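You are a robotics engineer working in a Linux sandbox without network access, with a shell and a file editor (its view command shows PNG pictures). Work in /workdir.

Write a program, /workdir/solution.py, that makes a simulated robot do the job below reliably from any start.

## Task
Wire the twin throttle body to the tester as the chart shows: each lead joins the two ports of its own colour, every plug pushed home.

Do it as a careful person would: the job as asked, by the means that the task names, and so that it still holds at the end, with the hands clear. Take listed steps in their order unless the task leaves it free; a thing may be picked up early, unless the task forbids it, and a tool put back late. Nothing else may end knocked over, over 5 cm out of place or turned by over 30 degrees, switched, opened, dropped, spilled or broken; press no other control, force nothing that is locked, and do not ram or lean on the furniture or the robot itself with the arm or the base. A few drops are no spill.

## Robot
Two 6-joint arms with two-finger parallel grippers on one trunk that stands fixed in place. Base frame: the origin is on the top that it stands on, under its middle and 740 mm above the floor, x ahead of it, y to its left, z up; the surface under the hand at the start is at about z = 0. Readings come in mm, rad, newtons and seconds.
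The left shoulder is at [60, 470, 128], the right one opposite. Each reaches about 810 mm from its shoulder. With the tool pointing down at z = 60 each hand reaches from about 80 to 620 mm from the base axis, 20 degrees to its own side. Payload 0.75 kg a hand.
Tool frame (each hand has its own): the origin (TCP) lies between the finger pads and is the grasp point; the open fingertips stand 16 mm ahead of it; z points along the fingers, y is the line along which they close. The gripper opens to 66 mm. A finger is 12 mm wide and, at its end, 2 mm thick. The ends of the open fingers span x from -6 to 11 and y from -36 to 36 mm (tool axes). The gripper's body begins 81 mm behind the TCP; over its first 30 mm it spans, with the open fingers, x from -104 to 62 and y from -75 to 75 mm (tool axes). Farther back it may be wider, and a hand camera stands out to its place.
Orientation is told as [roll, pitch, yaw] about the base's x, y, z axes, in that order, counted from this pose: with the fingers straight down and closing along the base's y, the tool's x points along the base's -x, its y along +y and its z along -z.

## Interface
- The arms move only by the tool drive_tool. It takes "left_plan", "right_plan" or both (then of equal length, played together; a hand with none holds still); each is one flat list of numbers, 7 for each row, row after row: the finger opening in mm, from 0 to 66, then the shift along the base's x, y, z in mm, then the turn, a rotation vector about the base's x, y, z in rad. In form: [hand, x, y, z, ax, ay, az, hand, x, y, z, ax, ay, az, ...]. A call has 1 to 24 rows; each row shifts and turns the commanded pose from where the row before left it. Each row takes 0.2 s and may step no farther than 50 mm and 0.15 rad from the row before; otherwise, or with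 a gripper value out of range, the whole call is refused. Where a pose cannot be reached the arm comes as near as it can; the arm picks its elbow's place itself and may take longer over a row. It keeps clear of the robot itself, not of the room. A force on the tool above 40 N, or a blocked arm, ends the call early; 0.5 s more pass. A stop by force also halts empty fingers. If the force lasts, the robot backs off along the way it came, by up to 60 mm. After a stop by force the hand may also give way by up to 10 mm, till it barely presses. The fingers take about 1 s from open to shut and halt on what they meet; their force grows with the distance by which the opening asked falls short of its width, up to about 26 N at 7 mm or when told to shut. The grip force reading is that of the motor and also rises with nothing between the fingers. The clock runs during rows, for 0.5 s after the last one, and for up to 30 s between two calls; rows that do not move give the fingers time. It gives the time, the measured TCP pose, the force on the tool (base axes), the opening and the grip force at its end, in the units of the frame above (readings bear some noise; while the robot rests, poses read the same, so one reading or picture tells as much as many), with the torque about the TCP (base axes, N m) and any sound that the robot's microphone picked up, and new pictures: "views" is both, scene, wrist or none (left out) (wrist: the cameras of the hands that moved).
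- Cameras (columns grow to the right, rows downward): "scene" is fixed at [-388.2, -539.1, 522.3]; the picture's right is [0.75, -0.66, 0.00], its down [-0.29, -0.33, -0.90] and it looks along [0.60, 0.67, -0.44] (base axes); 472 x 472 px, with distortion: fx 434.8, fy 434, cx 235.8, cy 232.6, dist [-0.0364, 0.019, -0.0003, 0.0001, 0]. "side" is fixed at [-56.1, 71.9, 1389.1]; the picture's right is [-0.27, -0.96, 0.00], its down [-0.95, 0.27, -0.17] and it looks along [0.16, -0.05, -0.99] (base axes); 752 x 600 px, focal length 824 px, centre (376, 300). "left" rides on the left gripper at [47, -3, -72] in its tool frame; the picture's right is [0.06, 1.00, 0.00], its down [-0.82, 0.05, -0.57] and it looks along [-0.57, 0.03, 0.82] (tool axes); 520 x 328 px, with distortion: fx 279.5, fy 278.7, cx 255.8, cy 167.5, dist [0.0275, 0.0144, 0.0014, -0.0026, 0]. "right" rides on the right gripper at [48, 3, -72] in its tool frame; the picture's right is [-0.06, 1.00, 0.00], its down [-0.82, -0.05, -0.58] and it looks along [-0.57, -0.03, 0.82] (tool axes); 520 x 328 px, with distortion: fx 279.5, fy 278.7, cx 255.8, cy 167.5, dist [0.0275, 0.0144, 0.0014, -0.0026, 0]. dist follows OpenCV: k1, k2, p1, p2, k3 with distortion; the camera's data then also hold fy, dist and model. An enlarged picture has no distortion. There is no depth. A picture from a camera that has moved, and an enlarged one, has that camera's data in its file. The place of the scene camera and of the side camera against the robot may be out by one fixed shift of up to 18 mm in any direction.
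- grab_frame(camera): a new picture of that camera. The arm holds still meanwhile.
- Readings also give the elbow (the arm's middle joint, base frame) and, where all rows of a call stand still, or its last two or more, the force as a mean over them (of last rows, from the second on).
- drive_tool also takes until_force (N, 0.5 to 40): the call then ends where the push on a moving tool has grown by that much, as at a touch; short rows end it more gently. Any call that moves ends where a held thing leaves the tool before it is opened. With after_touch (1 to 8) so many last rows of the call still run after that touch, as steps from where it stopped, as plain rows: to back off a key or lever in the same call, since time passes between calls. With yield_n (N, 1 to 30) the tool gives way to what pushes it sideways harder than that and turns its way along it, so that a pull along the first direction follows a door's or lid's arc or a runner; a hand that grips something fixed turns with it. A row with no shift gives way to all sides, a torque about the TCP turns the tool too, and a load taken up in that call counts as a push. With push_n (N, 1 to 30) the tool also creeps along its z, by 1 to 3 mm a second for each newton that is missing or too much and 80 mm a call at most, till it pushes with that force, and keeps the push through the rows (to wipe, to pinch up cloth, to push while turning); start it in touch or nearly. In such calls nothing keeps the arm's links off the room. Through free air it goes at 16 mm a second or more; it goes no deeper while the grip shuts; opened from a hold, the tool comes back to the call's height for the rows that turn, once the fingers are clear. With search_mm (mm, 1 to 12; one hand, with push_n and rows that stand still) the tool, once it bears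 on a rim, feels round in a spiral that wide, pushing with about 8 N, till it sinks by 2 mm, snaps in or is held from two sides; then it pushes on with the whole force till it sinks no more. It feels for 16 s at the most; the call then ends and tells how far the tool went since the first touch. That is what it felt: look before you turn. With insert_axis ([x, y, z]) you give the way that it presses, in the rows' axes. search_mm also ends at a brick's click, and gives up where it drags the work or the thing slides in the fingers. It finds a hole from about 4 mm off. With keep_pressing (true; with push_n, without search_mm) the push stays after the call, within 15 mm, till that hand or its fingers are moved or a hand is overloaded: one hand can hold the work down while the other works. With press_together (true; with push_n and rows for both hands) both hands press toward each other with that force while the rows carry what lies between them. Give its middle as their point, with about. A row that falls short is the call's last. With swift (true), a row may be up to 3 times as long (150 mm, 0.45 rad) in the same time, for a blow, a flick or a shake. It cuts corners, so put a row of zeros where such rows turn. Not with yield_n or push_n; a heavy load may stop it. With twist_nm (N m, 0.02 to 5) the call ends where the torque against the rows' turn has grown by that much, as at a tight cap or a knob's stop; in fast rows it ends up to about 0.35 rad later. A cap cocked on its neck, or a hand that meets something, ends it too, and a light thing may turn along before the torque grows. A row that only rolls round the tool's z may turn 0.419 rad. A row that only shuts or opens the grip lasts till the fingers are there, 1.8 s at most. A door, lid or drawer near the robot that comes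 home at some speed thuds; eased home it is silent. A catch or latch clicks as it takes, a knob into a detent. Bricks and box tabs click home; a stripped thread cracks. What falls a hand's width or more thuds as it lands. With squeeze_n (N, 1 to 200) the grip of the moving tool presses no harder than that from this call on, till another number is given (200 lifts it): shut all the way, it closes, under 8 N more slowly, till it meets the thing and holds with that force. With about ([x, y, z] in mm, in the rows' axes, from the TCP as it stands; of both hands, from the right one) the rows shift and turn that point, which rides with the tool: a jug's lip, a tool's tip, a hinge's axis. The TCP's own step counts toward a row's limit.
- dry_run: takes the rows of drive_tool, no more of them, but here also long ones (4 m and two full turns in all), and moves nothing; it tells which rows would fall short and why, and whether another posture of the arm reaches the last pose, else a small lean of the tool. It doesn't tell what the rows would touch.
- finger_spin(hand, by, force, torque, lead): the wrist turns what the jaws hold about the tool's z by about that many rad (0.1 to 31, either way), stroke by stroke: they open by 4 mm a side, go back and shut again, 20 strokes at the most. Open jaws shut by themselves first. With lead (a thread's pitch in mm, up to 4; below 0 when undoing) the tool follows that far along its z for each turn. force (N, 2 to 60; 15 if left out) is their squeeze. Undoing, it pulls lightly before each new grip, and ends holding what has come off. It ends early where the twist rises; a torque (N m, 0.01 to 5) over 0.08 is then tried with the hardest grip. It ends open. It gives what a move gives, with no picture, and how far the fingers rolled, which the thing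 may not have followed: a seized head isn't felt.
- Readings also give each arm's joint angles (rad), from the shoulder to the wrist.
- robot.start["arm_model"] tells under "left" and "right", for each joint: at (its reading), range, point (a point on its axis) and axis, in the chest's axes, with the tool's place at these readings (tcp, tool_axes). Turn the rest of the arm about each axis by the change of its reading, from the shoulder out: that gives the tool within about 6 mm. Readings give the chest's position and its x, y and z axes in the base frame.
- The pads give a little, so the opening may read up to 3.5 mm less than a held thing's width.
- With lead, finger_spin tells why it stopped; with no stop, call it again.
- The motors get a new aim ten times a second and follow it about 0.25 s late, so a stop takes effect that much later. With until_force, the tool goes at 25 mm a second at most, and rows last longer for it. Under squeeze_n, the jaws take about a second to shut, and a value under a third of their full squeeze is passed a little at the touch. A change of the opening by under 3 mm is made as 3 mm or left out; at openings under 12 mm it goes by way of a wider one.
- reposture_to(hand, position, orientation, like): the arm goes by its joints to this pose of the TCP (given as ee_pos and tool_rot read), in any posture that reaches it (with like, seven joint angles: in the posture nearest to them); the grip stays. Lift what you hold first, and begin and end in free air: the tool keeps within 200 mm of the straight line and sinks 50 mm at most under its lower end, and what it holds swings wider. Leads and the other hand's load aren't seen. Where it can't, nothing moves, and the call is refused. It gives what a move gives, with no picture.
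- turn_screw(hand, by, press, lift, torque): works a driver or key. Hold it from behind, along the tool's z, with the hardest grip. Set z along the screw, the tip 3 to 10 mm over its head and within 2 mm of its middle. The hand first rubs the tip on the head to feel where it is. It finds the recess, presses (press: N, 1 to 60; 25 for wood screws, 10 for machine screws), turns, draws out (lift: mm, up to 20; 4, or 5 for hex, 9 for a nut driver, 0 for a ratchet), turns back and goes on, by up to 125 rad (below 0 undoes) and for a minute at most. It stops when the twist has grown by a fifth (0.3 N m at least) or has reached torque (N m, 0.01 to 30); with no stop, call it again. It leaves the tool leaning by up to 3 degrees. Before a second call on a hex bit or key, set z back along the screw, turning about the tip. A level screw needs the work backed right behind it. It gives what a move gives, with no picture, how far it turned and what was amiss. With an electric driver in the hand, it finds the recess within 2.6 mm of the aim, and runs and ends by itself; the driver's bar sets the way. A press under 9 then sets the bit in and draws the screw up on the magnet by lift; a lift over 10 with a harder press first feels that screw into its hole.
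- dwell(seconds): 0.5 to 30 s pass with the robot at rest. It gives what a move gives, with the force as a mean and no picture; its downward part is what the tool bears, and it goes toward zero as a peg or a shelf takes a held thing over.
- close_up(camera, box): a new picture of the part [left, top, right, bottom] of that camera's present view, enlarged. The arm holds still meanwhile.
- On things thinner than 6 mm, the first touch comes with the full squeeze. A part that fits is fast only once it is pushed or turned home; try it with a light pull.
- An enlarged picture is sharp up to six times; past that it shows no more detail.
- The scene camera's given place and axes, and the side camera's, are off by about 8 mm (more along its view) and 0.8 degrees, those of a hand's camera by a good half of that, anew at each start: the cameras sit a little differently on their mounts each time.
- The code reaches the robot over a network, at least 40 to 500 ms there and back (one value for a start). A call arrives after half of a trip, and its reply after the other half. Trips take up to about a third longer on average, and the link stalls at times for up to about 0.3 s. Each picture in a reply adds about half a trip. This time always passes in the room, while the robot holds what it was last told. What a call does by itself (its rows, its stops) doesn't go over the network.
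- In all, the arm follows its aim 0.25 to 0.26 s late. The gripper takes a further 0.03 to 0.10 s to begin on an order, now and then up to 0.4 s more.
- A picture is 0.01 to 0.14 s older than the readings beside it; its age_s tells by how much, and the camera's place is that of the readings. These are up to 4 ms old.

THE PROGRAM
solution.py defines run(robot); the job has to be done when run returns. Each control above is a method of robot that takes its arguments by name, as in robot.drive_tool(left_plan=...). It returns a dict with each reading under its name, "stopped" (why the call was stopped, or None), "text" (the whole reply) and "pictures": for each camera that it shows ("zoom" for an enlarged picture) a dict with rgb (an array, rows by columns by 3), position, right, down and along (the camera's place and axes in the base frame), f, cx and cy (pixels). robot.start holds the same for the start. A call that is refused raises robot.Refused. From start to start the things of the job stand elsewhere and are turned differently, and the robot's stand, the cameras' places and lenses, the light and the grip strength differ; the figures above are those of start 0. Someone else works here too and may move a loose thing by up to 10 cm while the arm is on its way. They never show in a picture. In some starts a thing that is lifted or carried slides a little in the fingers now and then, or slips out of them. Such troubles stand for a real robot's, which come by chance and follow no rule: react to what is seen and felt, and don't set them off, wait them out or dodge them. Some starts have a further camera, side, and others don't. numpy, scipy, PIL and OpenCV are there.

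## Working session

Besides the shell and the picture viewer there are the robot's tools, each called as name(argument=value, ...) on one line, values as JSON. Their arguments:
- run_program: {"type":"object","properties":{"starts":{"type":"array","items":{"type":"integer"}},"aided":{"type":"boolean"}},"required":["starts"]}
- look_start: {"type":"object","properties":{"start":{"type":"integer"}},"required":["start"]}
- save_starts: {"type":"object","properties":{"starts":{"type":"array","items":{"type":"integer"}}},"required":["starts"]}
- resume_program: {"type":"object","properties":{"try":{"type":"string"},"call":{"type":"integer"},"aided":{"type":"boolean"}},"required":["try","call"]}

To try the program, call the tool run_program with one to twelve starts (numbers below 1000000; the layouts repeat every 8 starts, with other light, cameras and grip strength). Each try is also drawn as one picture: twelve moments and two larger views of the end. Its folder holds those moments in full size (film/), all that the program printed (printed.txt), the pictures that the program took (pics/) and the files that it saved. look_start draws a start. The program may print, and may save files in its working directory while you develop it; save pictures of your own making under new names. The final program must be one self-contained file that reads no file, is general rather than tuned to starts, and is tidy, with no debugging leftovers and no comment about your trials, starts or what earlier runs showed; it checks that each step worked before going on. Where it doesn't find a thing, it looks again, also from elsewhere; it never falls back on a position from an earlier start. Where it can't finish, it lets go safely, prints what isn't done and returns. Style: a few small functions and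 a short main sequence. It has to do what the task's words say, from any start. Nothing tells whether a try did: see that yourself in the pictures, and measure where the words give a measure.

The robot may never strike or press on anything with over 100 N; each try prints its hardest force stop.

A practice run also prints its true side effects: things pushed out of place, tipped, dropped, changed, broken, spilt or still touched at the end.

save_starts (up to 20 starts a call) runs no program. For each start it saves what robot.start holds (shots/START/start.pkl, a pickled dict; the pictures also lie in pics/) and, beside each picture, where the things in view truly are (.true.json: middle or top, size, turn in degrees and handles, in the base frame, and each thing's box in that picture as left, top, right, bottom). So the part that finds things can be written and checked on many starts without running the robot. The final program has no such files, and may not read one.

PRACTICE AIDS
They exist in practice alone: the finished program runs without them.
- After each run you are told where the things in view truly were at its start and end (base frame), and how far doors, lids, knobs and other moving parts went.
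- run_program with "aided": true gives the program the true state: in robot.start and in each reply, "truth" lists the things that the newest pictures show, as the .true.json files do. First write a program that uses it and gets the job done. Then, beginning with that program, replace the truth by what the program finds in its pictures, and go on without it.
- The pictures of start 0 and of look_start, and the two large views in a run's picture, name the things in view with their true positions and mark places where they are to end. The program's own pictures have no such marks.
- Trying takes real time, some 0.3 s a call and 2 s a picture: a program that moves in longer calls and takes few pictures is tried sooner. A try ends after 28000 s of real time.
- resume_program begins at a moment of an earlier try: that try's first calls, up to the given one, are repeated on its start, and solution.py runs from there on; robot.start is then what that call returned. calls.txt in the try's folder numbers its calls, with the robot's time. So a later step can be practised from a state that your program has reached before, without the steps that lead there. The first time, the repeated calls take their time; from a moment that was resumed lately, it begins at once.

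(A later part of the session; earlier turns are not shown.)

run_program(starts=[50,51,52,53,54,55,56,57,58,59,60,61], aided=false)

```text
start 50: the program ran to its end; ended at 1205 s after 711 calls; force stops 0; side effects: none; picture: runs/027_start50/film.png
truly, at the start (base frame, mm): test lead middle [119.0, 260.0, 3.0]; test plug middle [252.0, 295.0, 8.0], turned -84.0 degrees; test plug middle [256.0, 252.0, 8.0], turned -84.0 degrees; test lead middle [119.0, -101.0, 3.0]; test plug middle [215.0, -4.0, 8.0], turned -54.0 degrees; test plug middle [241.0, -40.0, 8.0], turned -54.0 degrees; test lead middle [73.0, 146.0, 4.0]; test plug middle [203.0, 193.0, 8.0], turned -79.0 degrees; test plug middle [209.0, 154.0, 8.0], turned -80.0 degrees; test lead middle [37.0, -177.0, 4.0]; test plug middle [165.0, -128.0, 8.0], turned -77.0 degrees; test plug middle [175.0, -171.0, 8.0], turned -79.0 degrees; test lead middle [57.0, 92.0, 4.0]; test plug middle [190.0, 93.0, 8.0], turned -101.0 degrees; test plug middle [189.0, 48.0, 8.0], turned -101.0 degrees; wiring chart middle [577.0, 221.0, 133.0], turned -93.0 degrees
truly, at the end (base frame, mm): test lead middle [178.0, 138.0, 29.0]; test plug middle [269.0, 314.0, 55.0], turned -89.0 degrees; test plug middle [269.0, -30.0, 55.0], turned -90.0 degrees; test lead middle [156.0, 136.0, 24.0]; test plug middle [269.0, 270.0, 55.0], turned -90.0 degrees; test plug middle [268.0, 15.0, 55.0], turned -89.0 degrees; test lead middle [174.0, 83.0, 27.0]; test plug middle [269.0, 225.0, 55.0], turned -90.0 degrees; test plug middle [269.0, -74.0, 55.0], turned -92.0 degrees; test lead middle [175.0, 10.0, 32.0]; test plug middle [269.0, 179.0, 55.0], turned -88.0 degrees; test plug middle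 [269.0, -166.0, 56.0], turned -89.0 degrees; test lead middle [156.0, 0.0, 25.0]; test plug middle [269.0, 135.0, 55.0], turned -90.0 degrees; test plug middle [269.0, -120.0, 55.0], turned -90.0 degrees
Setback: stopped in row 3 (left hand): the held thing left the tool; the commanded pose is now the measured one
All plugs are home.

start 51: the program ran to its end; ended at 1458 s after 903 calls; force stops 0; side effects: none; picture: runs/027_start51/film.png
truly, at the start (base frame, mm): test lead middle [90.0, 288.0, 3.0]; test plug middle [218.0, 240.0, 8.0], turned -120.0 degrees; test plug middle [197.0, 202.0, 8.0], turned -120.0 degrees; test lead middle [19.0, -118.0, 3.0]; test plug middle [154.0, -90.0, 8.0], turned -88.0 degrees; test plug middle [155.0, -134.0, 8.0], turned -88.0 degrees; test lead middle [98.0, 124.0, 3.0]; test plug middle [235.0, 129.0, 8.0], turned -97.0 degrees; test plug middle [229.0, 85.0, 8.0], turned -97.0 degrees; test lead middle [-16.0, -229.0, 2.0]; test plug middle [110.0, -175.0, 8.0], turned -77.0 degrees; test plug middle [120.0, -218.0, 8.0], turned -77.0 degrees; test lead middle [121.0, -100.0, 4.0]; test plug middle [257.0, -78.0, 8.0], turned -90.0 degrees; test plug middle [257.0, -122.0, 8.0], turned -90.0 degrees; wiring chart middle [579.0, 27.0, 133.0], turned -104.0 degrees
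truly, at the end (base frame, mm): test lead middle [179.0, 35.0, 31.0]; test plug middle [269.0, 214.0, 55.0], turned -88.0 degrees; test plug middle [269.0, -130.0, 55.0], turned -90.0 degrees; test lead middle [172.0, 10.0, 33.0]; test plug middle [269.0, 170.0, 55.0], turned -90.0 degrees; test plug middle [269.0, -85.0, 55.0], turned -93.0 degrees; test lead middle [170.0, -17.0, 28.0]; test plug middle [269.0, 125.0, 55.0], turned -90.0 degrees; test plug middle [268.0, -174.0, 55.0], turned -92.0 degrees; test lead middle [192.0, -104.0, 44.0]; test plug middle [269.0, 80.0, 55.0], turned -90.0 degrees; test plug middle [270.0, -265.0, 55.0], turned -90.0 degrees; test lead middle [156.0, -91.0, 22.0]; test plug middle [269.0, 35.0, 55.0], turned -89.0 degrees; test plug middle [269.0, -220.0, 55.0], turned -91.0 degrees
Setback: another cord lies with the yellow one between the fingers
Setback: another cord lies with the yellow one between the fingers
Setback: another cord lies with the yellow one between the fingers
Setback: another cord lies with the yellow one between the fingers
All plugs are home.

start 52: the program ran to its end; ended at 1461 s after 816 calls; force stops 0; side effects: none; picture: runs/027_start52/film.png
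truly, at the start (base frame, mm): test lead middle [75.0, 213.0, 5.0]; test plug middle [195.0, 292.0, 8.0], turned -64.0 degrees; test plug middle [200.0, 248.0, 8.0], turned -65.0 degrees; test lead middle [-3.0, 111.0, 3.0]; test plug middle [139.0, 105.0, 8.0], turned -98.0 degrees; test plug middle [119.0, 75.0, 8.0], turned -91.0 degrees; test lead middle [119.0, 162.0, 7.0]; test plug middle [253.0, 201.0, 8.0], turned -82.0 degrees; test plug middle [253.0, 160.0, 8.0], turned -86.0 degrees; test lead middle [81.0, -156.0, 3.0]; test plug middle [218.0, -151.0, 8.0], turned -97.0 degrees; test plug middle [213.0, -195.0, 8.0], turned -97.0 degrees; test lead middle [112.0, 123.0, 4.0]; test plug middle [241.0, 71.0, 8.0], turned -121.0 degrees; test plug middle [215.0, 36.0, 8.0], turned -120.0 degrees
truly, at the end (base frame, mm): test lead middle [177.0, 138.0, 24.0]; test plug middle [268.0, 314.0, 55.0], turned -88.0 degrees; test plug middle [269.0, -30.0, 55.0], turned -91.0 degrees; test lead middle [157.0, 131.0, 23.0]; test plug middle [269.0, 270.0, 55.0], turned -89.0 degrees; test plug middle [269.0, 15.0, 54.0], turned -90.0 degrees; test lead middle [172.0, 81.0, 30.0]; test plug middle [268.0, 225.0, 55.0], turned -90.0 degrees; test plug middle [269.0, -74.0, 55.0], turned -92.0 degrees; test lead middle [176.0, 18.0, 33.0]; test plug middle [268.0, 179.0, 55.0], turned -89.0 degrees; test plug middle [269.0, -165.0, 55.0], turned -89.0 degrees; test lead middle [183.0, 46.0, 35.0]; test plug middle [269.0, 135.0, 56.0], turned -92.0 degrees; test plug middle [269.0, -119.0, 55.0], turned -92.0 degrees
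Setback: another cord lies with the yellow one between the fingers
Setback: the left hand has met something
All plugs are home.

start 53: the program ran to its end; ended at 1387 s after 752 calls; force stops 0; side effects: none; picture: runs/027_start53/film.png
truly, at the start (base frame, mm): test lead middle [210.0, 268.0, 3.0]; test plug middle [339.0, 314.0, 8.0], turned -80.0 degrees; test plug middle [347.0, 271.0, 8.0], turned -80.0 degrees; test lead middle [42.0, -171.0, 3.0]; test plug middle [146.0, -83.0, 8.0], turned -59.0 degrees; test plug middle [169.0, -121.0, 8.0], turned -59.0 degrees; test lead middle [122.0, 84.0, 4.0]; test plug middle [258.0, 101.0, 8.0], turned -91.0 degrees; test plug middle [257.0, 62.0, 8.0], turned -95.0 degrees; test lead middle [31.0, -270.0, 3.0]; test plug middle [138.0, -184.0, 8.0], turned -60.0 degrees; test plug middle [160.0, -222.0, 8.0], turned -60.0 degrees; test lead middle [121.0, 64.0, 6.0]; test plug middle [249.0, 3.0, 8.0], turned -117.0 degrees; test plug middle [213.0, -31.0, 8.0], turned -124.0 degrees; wiring chart middle [529.0, 31.0, 133.0], turned -97.0 degrees
truly, at the end (base frame, mm): test lead middle [177.0, 40.0, 29.0]; test plug middle [269.0, 215.0, 56.0], turned -90.0 degrees; test plug middle [269.0, -129.0, 55.0], turned -91.0 degrees; test lead middle [158.0, 47.0, 23.0]; test plug middle [269.0, 170.0, 54.0], turned -89.0 degrees; test plug middle [269.0, -85.0, 54.0], turned -90.0 degrees; test lead middle [171.0, -45.0, 26.0]; test plug middle [269.0, 125.0, 55.0], turned -89.0 degrees; test plug middle [269.0, -175.0, 55.0], turned -90.0 degrees; test lead middle [176.0, -91.0, 31.0]; test plug middle [269.0, 80.0, 55.0], turned -89.0 degrees; test plug middle [269.0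, -264.0, 55.0], turned -91.0 degrees; test lead middle [180.0, -78.0, 33.0]; test plug middle [269.0, 35.0, 55.0], turned 91.0 degrees; test plug middle [269.0, -219.0, 55.0], turned 88.0 degrees
All plugs are home.

start 54: the program ran to its end; ended at 999 s after 589 calls; force stops 0; side effects: none; picture: runs/027_start54/film.png
truly, at the start (base frame, mm): test lead middle [113.0, 132.0, 3.0]; test plug middle [248.0, 108.0, 8.0], turned -109.0 degrees; test plug middle [234.0, 67.0, 8.0], turned -109.0 degrees; test lead middle [43.0, -242.0, 3.0]; test plug middle [164.0, -210.0, 8.0], turned -66.0 degrees; test plug middle [182.0, -250.0, 8.0], turned -66.0 degrees; test lead middle [91.0, -103.0, 4.0]; test plug middle [196.0, -19.0, 8.0], turned -61.0 degrees; test plug middle [219.0, -49.0, 8.0], turned -65.0 degrees; test lead middle [-33.0, -284.0, 1.0]; test plug middle [104.0, -276.0, 8.0], turned -96.0 degrees; test plug middle [99.0, -320.0, 8.0], turned -96.0 degrees; test lead middle [119.0, -152.0, 3.0]; test plug middle [253.0, -139.0, 8.0], turned -93.0 degrees; test plug middle [255.0, -183.0, 8.0], turned -95.0 degrees
truly, at the end (base frame, mm): test lead middle [175.0, -60.0, 30.0]; test plug middle [269.0, 115.0, 55.0], turned -89.0 degrees; test plug middle [269.0, -229.0, 55.0], turned -91.0 degrees; test lead middle [155.0, -61.0, 26.0]; test plug middle [268.0, 70.0, 55.0], turned -88.0 degrees; test plug middle [269.0, -185.0, 55.0], turned -89.0 degrees; test lead middle [173.0, -116.0, 32.0]; test plug middle [269.0, 25.0, 56.0], turned -88.0 degrees; test plug middle [268.0, -274.0, 55.0], turned -91.0 degrees; test lead middle [174.0, -192.0, 36.0]; test plug middle [268.0, -20.0, 55.0], turned -89.0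 degrees; test plug middle [269.0, -365.0, 56.0], turned -91.0 degrees; test lead middle [157.0, -199.0, 22.0]; test plug middle [269.0, -65.0, 54.0], turned -90.0 degrees; test plug middle [268.0, -320.0, 55.0], turned -91.0 degrees
All plugs are home.

start 55: the program ran to its end; ended at 1194 s after 710 calls; force stops 0; side effects: none; picture: runs/027_start55/film.png
truly, at the start (base frame, mm): test lead middle [114.0, 162.0, 3.0]; test plug middle [250.0, 148.0, 8.0], turned -105.0 degrees; test plug middle [239.0, 106.0, 8.0], turned -105.0 degrees; test lead middle [5.0, -176.0, 4.0]; test plug middle [137.0, -130.0, 8.0], turned -80.0 degrees; test plug middle [140.0, -185.0, 9.0], turned -85.0 degrees; test lead middle [56.0, -74.0, 3.0]; test plug middle [169.0, 4.0, 8.0], turned -64.0 degrees; test plug middle [188.0, -36.0, 8.0], turned -64.0 degrees; test lead middle [89.0, -251.0, 4.0]; test plug middle [220.0, -304.0, 8.0], turned -115.0 degrees; test plug middle [191.0, -334.0, 8.0], turned -115.0 degrees; test lead middle [110.0, -189.0, 3.0]; test plug middle [236.0, -138.0, 8.0], turned -75.0 degrees; test plug middle [247.0, -181.0, 8.0], turned -77.0 degrees; wiring chart middle [515.0, -132.0, 133.0], turned -82.0 degrees
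truly, at the end (base frame, mm): test lead middle [176.0, -57.0, 32.0]; test plug middle [268.0, 115.0, 55.0], turned -89.0 degrees; test plug middle [268.0, -229.0, 55.0], turned -92.0 degrees; test lead middle [156.0, -62.0, 25.0]; test plug middle [269.0, 70.0, 55.0], turned -91.0 degrees; test plug middle [269.0, -185.0, 55.0], turned -90.0 degrees; test lead middle [162.0, -138.0, 29.0]; test plug middle [269.0, 24.0, 55.0], turned -88.0 degrees; test plug middle [269.0, -274.0, 55.0], turned -91.0 degrees; test lead middle [174.0, -190.0, 33.0]; test plug middle [269.0, -21.0, 55.0], turned -88.0 degrees; test plug middle [269.0, -364.0, 55.0], turned -93.0 degrees; test lead middle [160.0, -185.0, 25.0]; test plug middle [269.0, -65.0, 55.0], turned -90.0 degrees; test plug middle [269.0, -319.0, 55.0], turned -91.0 degrees; wiring chart middle [515.0, -132.0, 133.0], turned -82.0 degrees
Setback: another cord lies with the yellow one between the fingers
All plugs are home.

start 56: the program ran to its end; ended at 1478 s after 858 calls; force stops 0; side effects: none; picture: runs/027_start56/film.png
truly, at the start (base frame, mm): test lead middle [181.0, 232.0, 4.0]; test plug middle [290.0, 306.0, 8.0], turned -55.0 degrees; test plug middle [315.0, 270.0, 8.0], turned -56.0 degrees; test lead middle [128.0, -215.0, 3.0]; test plug middle [224.0, -117.0, 8.0], turned -54.0 degrees; test plug middle [250.0, -152.0, 8.0], turned -54.0 degrees; test lead middle [50.0, 184.0, 4.0]; test plug middle [181.0, 224.0, 8.0], turned -83.0 degrees; test plug middle [187.0, 181.0, 8.0], turned -84.0 degrees; test lead middle [-27.0, -149.0, 2.0]; test plug middle [109.0, -129.0, 8.0], turned -91.0 degrees; test plug middle [108.0, -173.0, 8.0], turned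 -91.0 degrees; test lead middle [117.0, 148.0, 3.0]; test plug middle [254.0, 119.0, 8.0], turned -112.0 degrees; test plug middle [232.0, 80.0, 8.0], turned -105.0 degrees; wiring chart middle [612.0, 103.0, 133.0], turned -93.0 degrees
truly, at the end (base frame, mm): test lead middle [193.0, 39.0, 43.0]; test plug middle [269.0, 215.0, 55.0], turned -90.0 degrees; test plug middle [269.0, -129.0, 55.0], turned 87.0 degrees; test lead middle [192.0, 20.0, 44.0]; test plug middle [269.0, 169.0, 55.0], turned -87.0 degrees; test plug middle [269.0, -85.0, 54.0], turned -90.0 degrees; test lead middle [186.0, -25.0, 36.0]; test plug middle [269.0, 125.0, 55.0], turned -90.0 degrees; test plug middle [268.0, -175.0, 55.0], turned -91.0 degrees; test lead middle [213.0, -74.0, 47.0]; test plug middle [269.0, -264.0, 55.0], turned -93.0 degrees; test plug middle [269.0, 79.0, 55.0], turned -88.0 degrees; test lead middle [174.0, -101.0, 28.0]; test plug middle [269.0, 35.0, 54.0], turned -90.0 degrees; test plug middle [269.0, -220.0, 54.0], turned -90.0 degrees
Setback: the white plug has slipped
Setback: the fingers missed the red plug
All plugs are home.

start 57: the program ran to its end; ended at 1250 s after 807 calls; force stops 0; side effects: none; picture: runs/027_start57/film.png
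truly, at the start (base frame, mm): test lead middle [123.0, 184.0, 3.0]; test plug middle [258.0, 161.0, 8.0], turned -109.0 degrees; test plug middle [244.0, 120.0, 8.0], turned -109.0 degrees; test lead middle [24.0, -236.0, 4.0]; test plug middle [161.0, -203.0, 8.0], turned -82.0 degrees; test plug middle [153.0, -232.0, 8.0], turned -84.0 degrees; test lead middle [89.0, -108.0, 4.0]; test plug middle [193.0, -18.0, 8.0], turned -59.0 degrees; test plug middle [217.0, -57.0, 8.0], turned -55.0 degrees; test lead middle [133.0, -240.0, 11.0]; test plug middle [258.0, -266.0, 8.0], turned 83.0 degrees; test plug middle [256.0, -306.0, 8.0], turned 61.0 degrees; test lead middle [55.0, -144.0, 3.0]; test plug middle [192.0, -113.0, 8.0], turned -85.0 degrees; test plug middle [189.0, -167.0, 8.0], turned -93.0 degrees; wiring chart middle [556.0, -96.0, 133.0], turned -85.0 degrees
truly, at the end (base frame, mm): test lead middle [178.0, -59.0, 31.0]; test plug middle [269.0, 115.0, 56.0], turned -89.0 degrees; test plug middle [269.0, -229.0, 55.0], turned -91.0 degrees; test lead middle [194.0, -74.0, 26.0]; test plug middle [269.0, 70.0, 56.0], turned -90.0 degrees; test plug middle [269.0, -184.0, 55.0], turned -91.0 degrees; test lead middle [187.0, -116.0, 23.0]; test plug middle [268.0, 24.0, 55.0], turned -87.0 degrees; test plug middle [269.0, -274.0, 55.0], turned -91.0 degrees; test lead middle [183.0, -193.0, 38.0]; test plug middle [268.0, -20.0, 55.0], turned 90.0 degrees; test plug middle [268.0, -364.0, 55.0], turned 89.0 degrees; test lead middle [198.0, -166.0, 35.0]; test plug middle [269.0, -66.0, 56.0], turned -89.0 degrees; test plug middle [269.0, -319.0, 55.0], turned -93.0 degrees
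Setback: another cord lies with the yellow one between the fingers
Setback: another cord lies with the yellow one between the fingers
Setback: another cord lies with the yellow one between the fingers
Setback: another cord lies with the yellow one between the fingers
All plugs are home.

start 58: the program ran to its end; ended at 1569 s after 943 calls; force stops 0; side effects: none; picture: runs/027_start58/film.png
truly, at the start (base frame, mm): test lead middle [119.0, 260.0, 3.0]; test plug middle [252.0, 295.0, 8.0], turned -84.0 degrees; test plug middle [256.0, 252.0, 8.0], turned -84.0 degrees; test lead middle [119.0, -101.0, 3.0]; test plug middle [215.0, -4.0, 8.0], turned -54.0 degrees; test plug middle [241.0, -40.0, 8.0], turned -54.0 degrees; test lead middle [73.0, 146.0, 4.0]; test plug middle [203.0, 193.0, 8.0], turned -79.0 degrees; test plug middle [209.0, 154.0, 8.0], turned -80.0 degrees; test lead middle [37.0, -177.0, 4.0]; test plug middle [165.0, -128.0, 8.0], turned -77.0 degrees; test plug middle [175.0, -171.0, 8.0], turned -79.0 degrees; test lead middle [57.0, 92.0, 4.0]; test plug middle [190.0, 93.0, 8.0], turned -101.0 degrees; test plug middle [189.0, 48.0, 8.0], turned -101.0 degrees; wiring chart middle [577.0, 221.0, 133.0], turned -93.0 degrees
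truly, at the end (base frame, mm): test lead middle [176.0, 137.0, 30.0]; test plug middle [269.0, 314.0, 55.0], turned -89.0 degrees; test plug middle [269.0, -30.0, 55.0], turned -91.0 degrees; test lead middle [155.0, 134.0, 25.0]; test plug middle [269.0, 270.0, 55.0], turned -89.0 degrees; test plug middle [269.0, 15.0, 55.0], turned -90.0 degrees; test lead middle [172.0, 83.0, 28.0]; test plug middle [268.0, 225.0, 55.0], turned -89.0 degrees; test plug middle [268.0, -74.0, 55.0], turned -91.0 degrees; test lead middle [174.0, 11.0, 32.0]; test plug middle [268.0, 180.0, 55.0], turned -89.0 degrees; test plug middle [269.0, -165.0, 55.0], turned -91.0 degrees; test lead middle [156.0, 0.0, 25.0]; test plug middle [269.0, 135.0, 55.0], turned -90.0 degrees; test plug middle [269.0, -120.0, 54.0], turned -90.0 degrees
Setback: the red pin didn't find its hole
Setback: the red pin didn't find its hole
Setback: the fingers missed the white plug
All plugs are home.

start 59: the program ran to its end; ended at 1679 s after 839 calls; force stops 0; side effects: none; picture: runs/027_start59/film.png
truly, at the start (base frame, mm): test lead middle [90.0, 288.0, 3.0]; test plug middle [219.0, 240.0, 8.0], turned -120.0 degrees; test plug middle [197.0, 202.0, 8.0], turned -120.0 degrees; test lead middle [19.0, -118.0, 3.0]; test plug middle [153.0, -90.0, 8.0], turned -88.0 degrees; test plug middle [155.0, -134.0, 8.0], turned -88.0 degrees; test lead middle [98.0, 124.0, 3.0]; test plug middle [235.0, 129.0, 8.0], turned -97.0 degrees; test plug middle [229.0, 85.0, 8.0], turned -97.0 degrees; test lead middle [-16.0, -229.0, 2.0]; test plug middle [110.0, -175.0, 8.0], turned -77.0 degrees; test plug middle [120.0, -218.0, 8.0], turned -77.0 degrees; test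 lead middle [121.0, -100.0, 4.0]; test plug middle [257.0, -78.0, 8.0], turned -90.0 degrees; test plug middle [257.0, -122.0, 8.0], turned -90.0 degrees; wiring chart middle [579.0, 26.0, 133.0], turned -104.0 degrees
truly, at the end (base frame, mm): test lead middle [171.0, 36.0, 34.0]; test plug middle [269.0, 214.0, 55.0], turned -89.0 degrees; test plug middle [268.0, -129.0, 55.0], turned -91.0 degrees; test lead middle [158.0, 26.0, 27.0]; test plug middle [269.0, 170.0, 56.0], turned -89.0 degrees; test plug middle [268.0, -85.0, 55.0], turned -90.0 degrees; test lead middle [163.0, -15.0, 29.0]; test plug middle [268.0, 125.0, 55.0], turned -90.0 degrees; test plug middle [268.0, -174.0, 55.0], turned -92.0 degrees; test lead middle [175.0, -92.0, 36.0]; test plug middle [269.0, 80.0, 55.0], turned -89.0 degrees; test plug middle [269.0, -265.0, 56.0], turned -91.0 degrees; test lead middle [153.0, -91.0, 25.0]; test plug middle [269.0, 35.0, 55.0], turned -89.0 degrees; test plug middle [269.0, -220.0, 55.0], turned -91.0 degrees
Setback: another cord lies with the yellow one between the fingers
Setback: the left hand has met something
Setback: another cord lies with the yellow one between the fingers
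Setback: the hand can't get at the yellow plug
Setback: stopped in row 3 (left hand): the held thing left the tool; the commanded pose is now the measured one
All plugs are home.

start 60: the program ran to its end; ended at 1271 s after 784 calls; force stops 0; side effects: none; picture: runs/027_start60/film.png
truly, at the start (base frame, mm): test lead middle [75.0, 213.0, 5.0]; test plug middle [195.0, 292.0, 8.0], turned -64.0 degrees; test plug middle [200.0, 248.0, 8.0], turned -65.0 degrees; test lead middle [-3.0, 111.0, 3.0]; test plug middle [139.0, 105.0, 8.0], turned -98.0 degrees; test plug middle [119.0, 75.0, 8.0], turned -91.0 degrees; test lead middle [119.0, 162.0, 7.0]; test plug middle [253.0, 201.0, 8.0], turned -82.0 degrees; test plug middle [253.0, 160.0, 8.0], turned -86.0 degrees; test lead middle [81.0, -156.0, 3.0]; test plug middle [218.0, -151.0, 8.0], turned -97.0 degrees; test plug middle [213.0, -195.0, 8.0], turned -97.0 degrees; test lead middle [112.0, 123.0, 4.0]; test plug middle [241.0, 71.0, 8.0], turned -121.0 degrees; test plug middle [215.0, 36.0, 8.0], turned -120.0 degrees
truly, at the end (base frame, mm): test lead middle [176.0, 137.0, 28.0]; test plug middle [269.0, 315.0, 55.0], turned -89.0 degrees; test plug middle [269.0, -30.0, 54.0], turned -91.0 degrees; test lead middle [156.0, 130.0, 23.0]; test plug middle [268.0, 270.0, 55.0], turned -89.0 degrees; test plug middle [269.0, 15.0, 54.0], turned -89.0 degrees; test lead middle [170.0, 82.0, 31.0]; test plug middle [269.0, 225.0, 55.0], turned -90.0 degrees; test plug middle [268.0, -74.0, 55.0], turned -92.0 degrees; test lead middle [174.0, 14.0, 32.0]; test plug middle [269.0, 180.0, 56.0], turned -89.0 degrees; test plug middle [268.0, -164.0, 55.0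], turned -92.0 degrees; test lead middle [176.0, 46.0, 33.0]; test plug middle [269.0, 135.0, 55.0], turned -89.0 degrees; test plug middle [269.0, -119.0, 55.0], turned -91.0 degrees
Setback: another cord lies with the yellow one between the fingers
Setback: the fingers missed the orange plug
Setback: the fingers missed the orange plug
All plugs are home.

start 61: the program ran to its end; ended at 1273 s after 679 calls; force stops 0; side effects: none; picture: runs/027_start61/film.png
truly, at the start (base frame, mm): test lead middle [210.0, 268.0, 3.0]; test plug middle [339.0, 314.0, 8.0], turned -80.0 degrees; test plug middle [347.0, 271.0, 8.0], turned -80.0 degrees; test lead middle [42.0, -171.0, 3.0]; test plug middle [146.0, -83.0, 8.0], turned -59.0 degrees; test plug middle [169.0, -121.0, 8.0], turned -59.0 degrees; test lead middle [122.0, 84.0, 4.0]; test plug middle [258.0, 101.0, 8.0], turned -91.0 degrees; test plug middle [257.0, 62.0, 8.0], turned -95.0 degrees; test lead middle [31.0, -270.0, 3.0]; test plug middle [138.0, -184.0, 8.0], turned -60.0 degrees; test plug middle [160.0, -222.0, 8.0], turned -60.0 degrees; test lead middle [121.0, 64.0, 6.0]; test plug middle [249.0, 3.0, 8.0], turned -117.0 degrees; test plug middle [213.0, -31.0, 8.0], turned -124.0 degrees; wiring chart middle [529.0, 31.0, 133.0], turned -97.0 degrees
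truly, at the end (base frame, mm): test lead middle [177.0, 38.0, 32.0]; test plug middle [269.0, 215.0, 56.0], turned -83.0 degrees; test plug middle [269.0, -129.0, 55.0], turned -91.0 degrees; test lead middle [158.0, 50.0, 23.0]; test plug middle [269.0, 170.0, 55.0], turned -89.0 degrees; test plug middle [269.0, -85.0, 55.0], turned -90.0 degrees; test lead middle [175.0, -45.0, 25.0]; test plug middle [269.0, 125.0, 55.0], turned -89.0 degrees; test plug middle [269.0, -175.0, 55.0], turned -90.0 degrees; test lead middle [176.0, -91.0, 30.0]; test plug middle [269.0, 80.0, 55.0], turned -89.0 degrees; test plug middle [269.0, -264.0, 55.0], turned -91.0 degrees; test lead middle [186.0, -75.0, 35.0]; test plug middle [269.0, 34.0, 55.0], turned 92.0 degrees; test plug middle [269.0, -219.0, 55.0], turned 88.0 degrees
All plugs are home.
```

View /workdir/runs/027_start61/film.png

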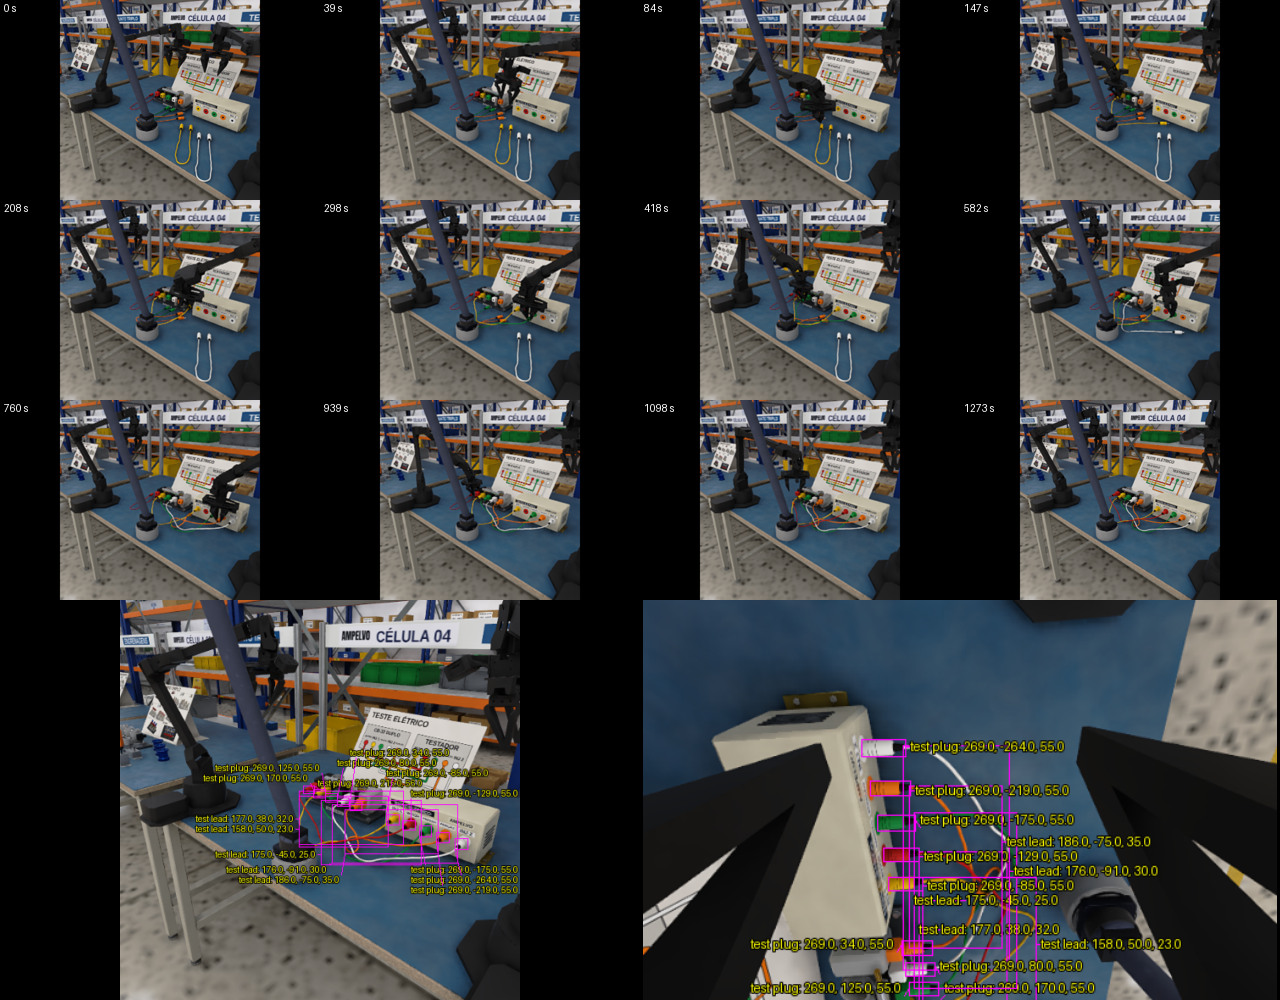

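```bash
cd /workdir/runs; ls 027_start61; ls 027_start61/film; ls 027_start61/pics | wc -l; ls 027_start61/pics | tail -24; head -c 600 027_start61/calls.txt; echo; for d in 027_*; do echo "$d snap=$(grep -c -i snap $d/calls.txt) pop=$(grep -c -i 'pop' $d/calls.txt) thud=$(grep -c -i thud $d/calls.txt) left=$(grep -c -i 'left the tool' $d/calls.txt)"; done
```

```text
calls.txt
film
film.png
pics
printed.txt
solution.py
00_0s.png
01_39s.png
02_84s.png
03_147s.png
04_208s.png
05_298s.png
06_418s.png
07_582s.png
08_760s.png
09_939s.png
10_1098s.png
11_1273s.png
372
702_zoom.json
702_zoom.png
707_zoom.json
707_zoom.png
717_zoom.json
717_zoom.png
719_zoom.json
719_zoom.png
721_zoom.json
721_zoom.png
723_zoom.json
723_zoom.png
725_zoom.json
725_zoom.png
728_zoom.json
728_zoom.png
730_zoom.json
730_zoom.png
732_zoom.json
732_zoom.png
734_zoom.json
734_zoom.png
736_zoom.json
736_zoom.png
1 3.1 s drive_tool
2 6.3 s drive_tool
3 9.4 s drive_tool
4 9.8 s close_up
5 11.8 s drive_tool
6 12.1 s close_up
7 13.8 s drive_tool
8 14.2 s close_up
9 16.0 s drive_tool
10 16.3 s close_up
11 18.1 s drive_tool
12 18.4 s close_up
13 20.3 s drive_tool
14 20.7 s close_up
15 22.4 s drive_tool
16 22.8 s close_up
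17 27.6 s drive_tool
18 30.8 s drive_tool
19 31.2 s close_up
20 33.1 s drive_tool
21 33.4 s close_up
22 35.1 s drive_tool
23 35.4 s close_up
24 37.2 s drive_tool
25 37.5 s close_up
26 39.3 s drive_tool
27 39.6 s close_up
28 41.5 s drive_tool
29 41.8 s close_up
30 43.6 s drive_tool
31 43.9 s
027_start50 snap=0 pop=0 thud=0 left=0
027_start51 snap=0 pop=0 thud=0 left=0
027_start52 snap=0 pop=0 thud=0 left=0
027_start53 snap=0 pop=0 thud=0 left=0
027_start54 snap=0 pop=0 thud=0 left=0
027_start55 snap=0 pop=0 thud=0 left=0
027_start56 snap=0 pop=0 thud=0 left=0
027_start57 snap=0 pop=0 thud=0 left=0
027_start58 snap=0 pop=0 thud=0 left=0
027_start59 snap=0 pop=0 thud=0 left=0
027_start60 snap=0 pop=0 thud=0 left=0
027_start61 snap=0 pop=0 thud=0 left=0
```

```bash
cd /workdir; python3 - <<'EOF'
import glob, os
from PIL import Image, ImageDraw
def sheet(starts, out):
    W,H=150,200
    im=Image.new('RGB',(W*10,H*len(starts)))
    d=ImageDraw.Draw(im)
    for r,s in enumerate(starts):
        fs=sorted(glob.glob(f'runs/027_start{s}/pics/*_zoom.png'),key=lambda f:int(os.path.basename(f).split('_')[0]))[-10:]
        for c,f in enumerate(fs):
            p=Image.open(f).convert('RGB'); p.thumbnail((W-2,H-2)); im.paste(p,(c*W,r*H))
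        d.text((2,r*H+2),str(s),fill='yellow')
    im.save(out)
sheet(range(50,56),'pics/end_a.png'); sheet(range(56,62),'pics/end_b.png')
EOF
```

```text
(no output)
```

View /workdir/pics/end_a.png

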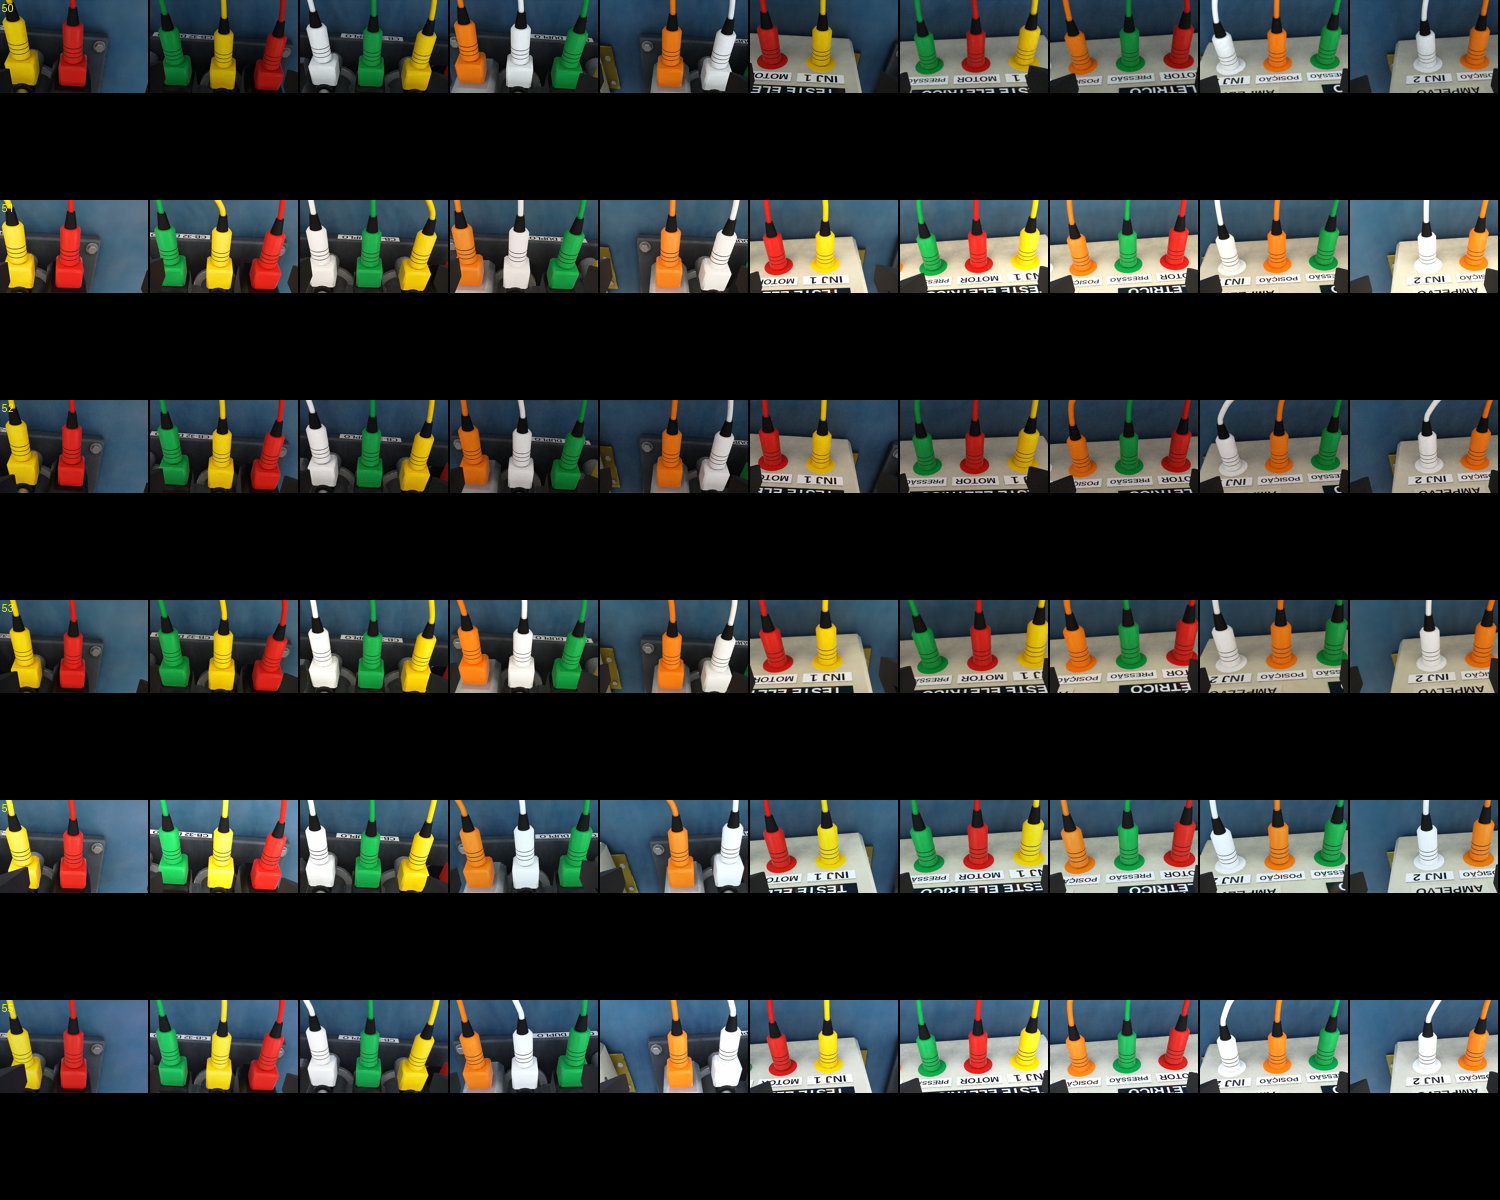

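View /workdir/pics/end_b.png

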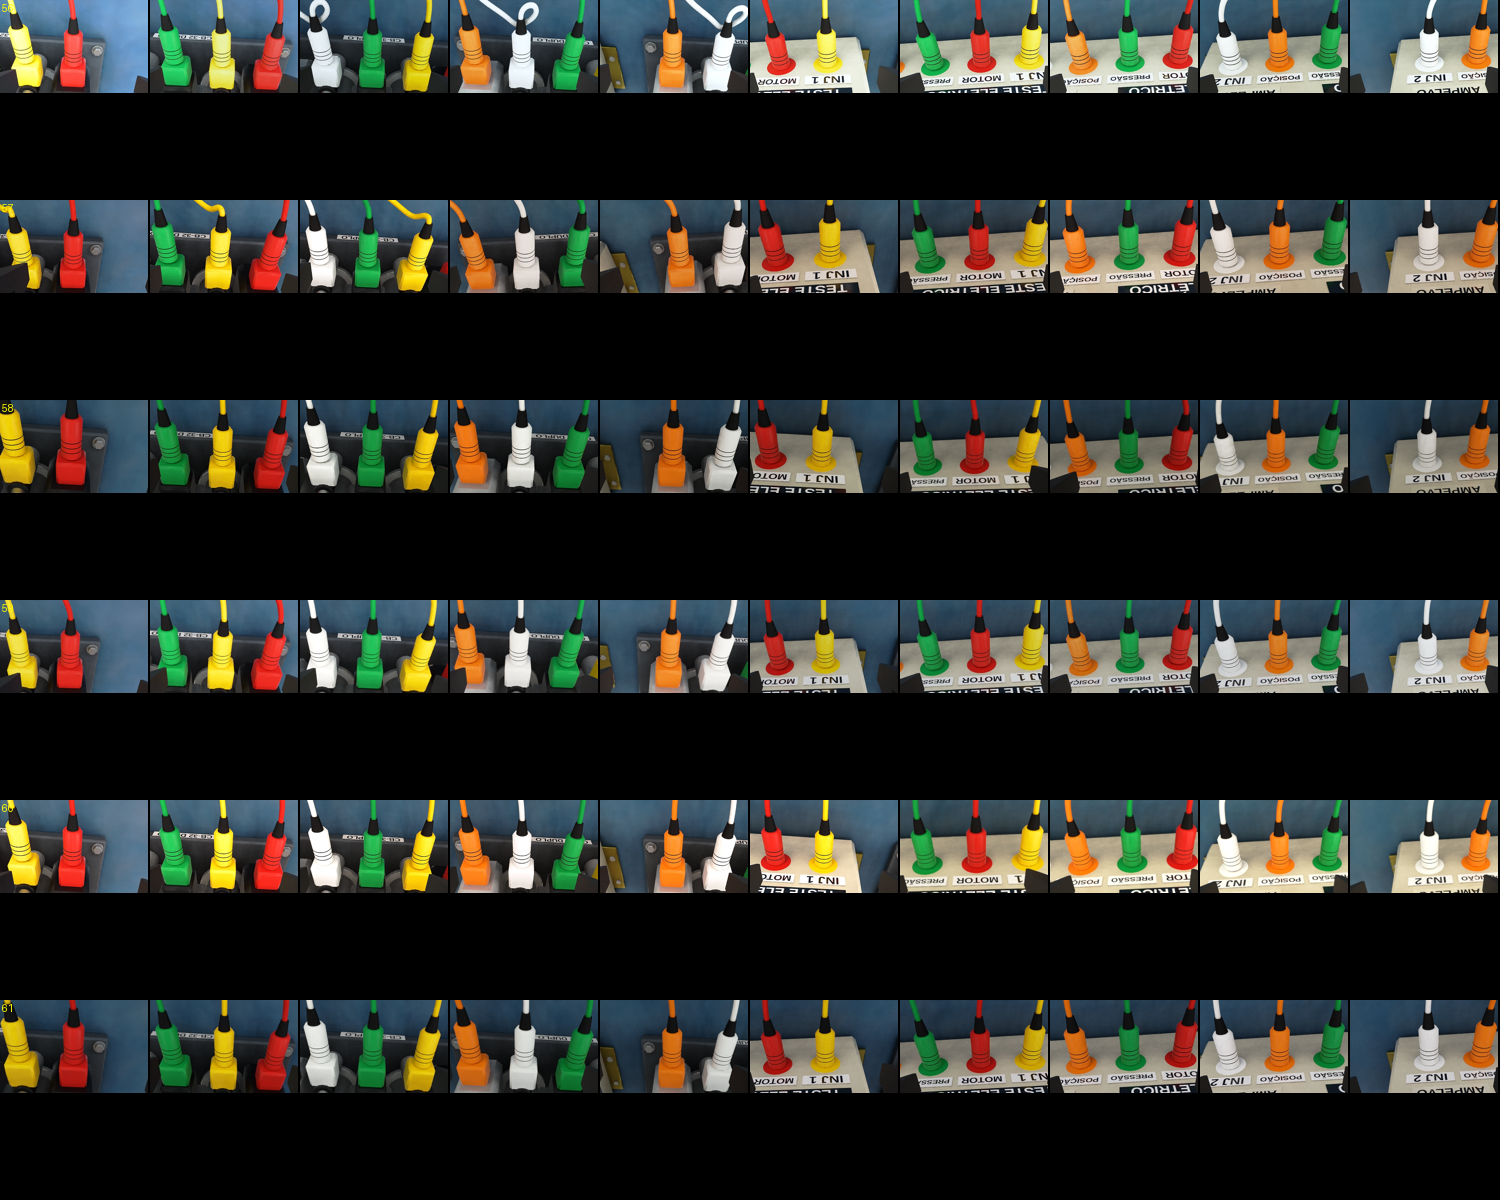

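```bash
cd /workdir; cmp solution.py runs/027_start61/solution.py && echo "same file as tested"; grep -n '^import\|^from' solution.py; grep -n -i 'open(\|truth\|DBG\|log(\|start [0-9]' solution.py; cat runs/027_*/printed.txt | sed -E 's/(red|yellow|green|white|orange) (plug|pin|one)/X \2/' | sort | uniq -c | sort -rn
```

```text
same file as tested
6:from contextlib import suppress
7:from dataclasses import dataclass, field
8:from itertools import permutations, product
10:import cv2
11:import numpy as np
12:from numpy.linalg import norm
13:from scipy.optimize import least_squares
14:from scipy.spatial.transform import Rotation
     13 Setback: another cord lies with the X one between the fingers
     12 All plugs are home.
      4 Setback: the fingers missed the X plug
      2 Setback: the left hand has met something
      2 Setback: the X pin didn't find its hole
      2 Setback: stopped in row 3 (left hand): the held thing left the tool; the commanded pose is now the measuX one
      1 Setback: the hand can't get at the X plug
      1 Setback: the X plug has slipped
```

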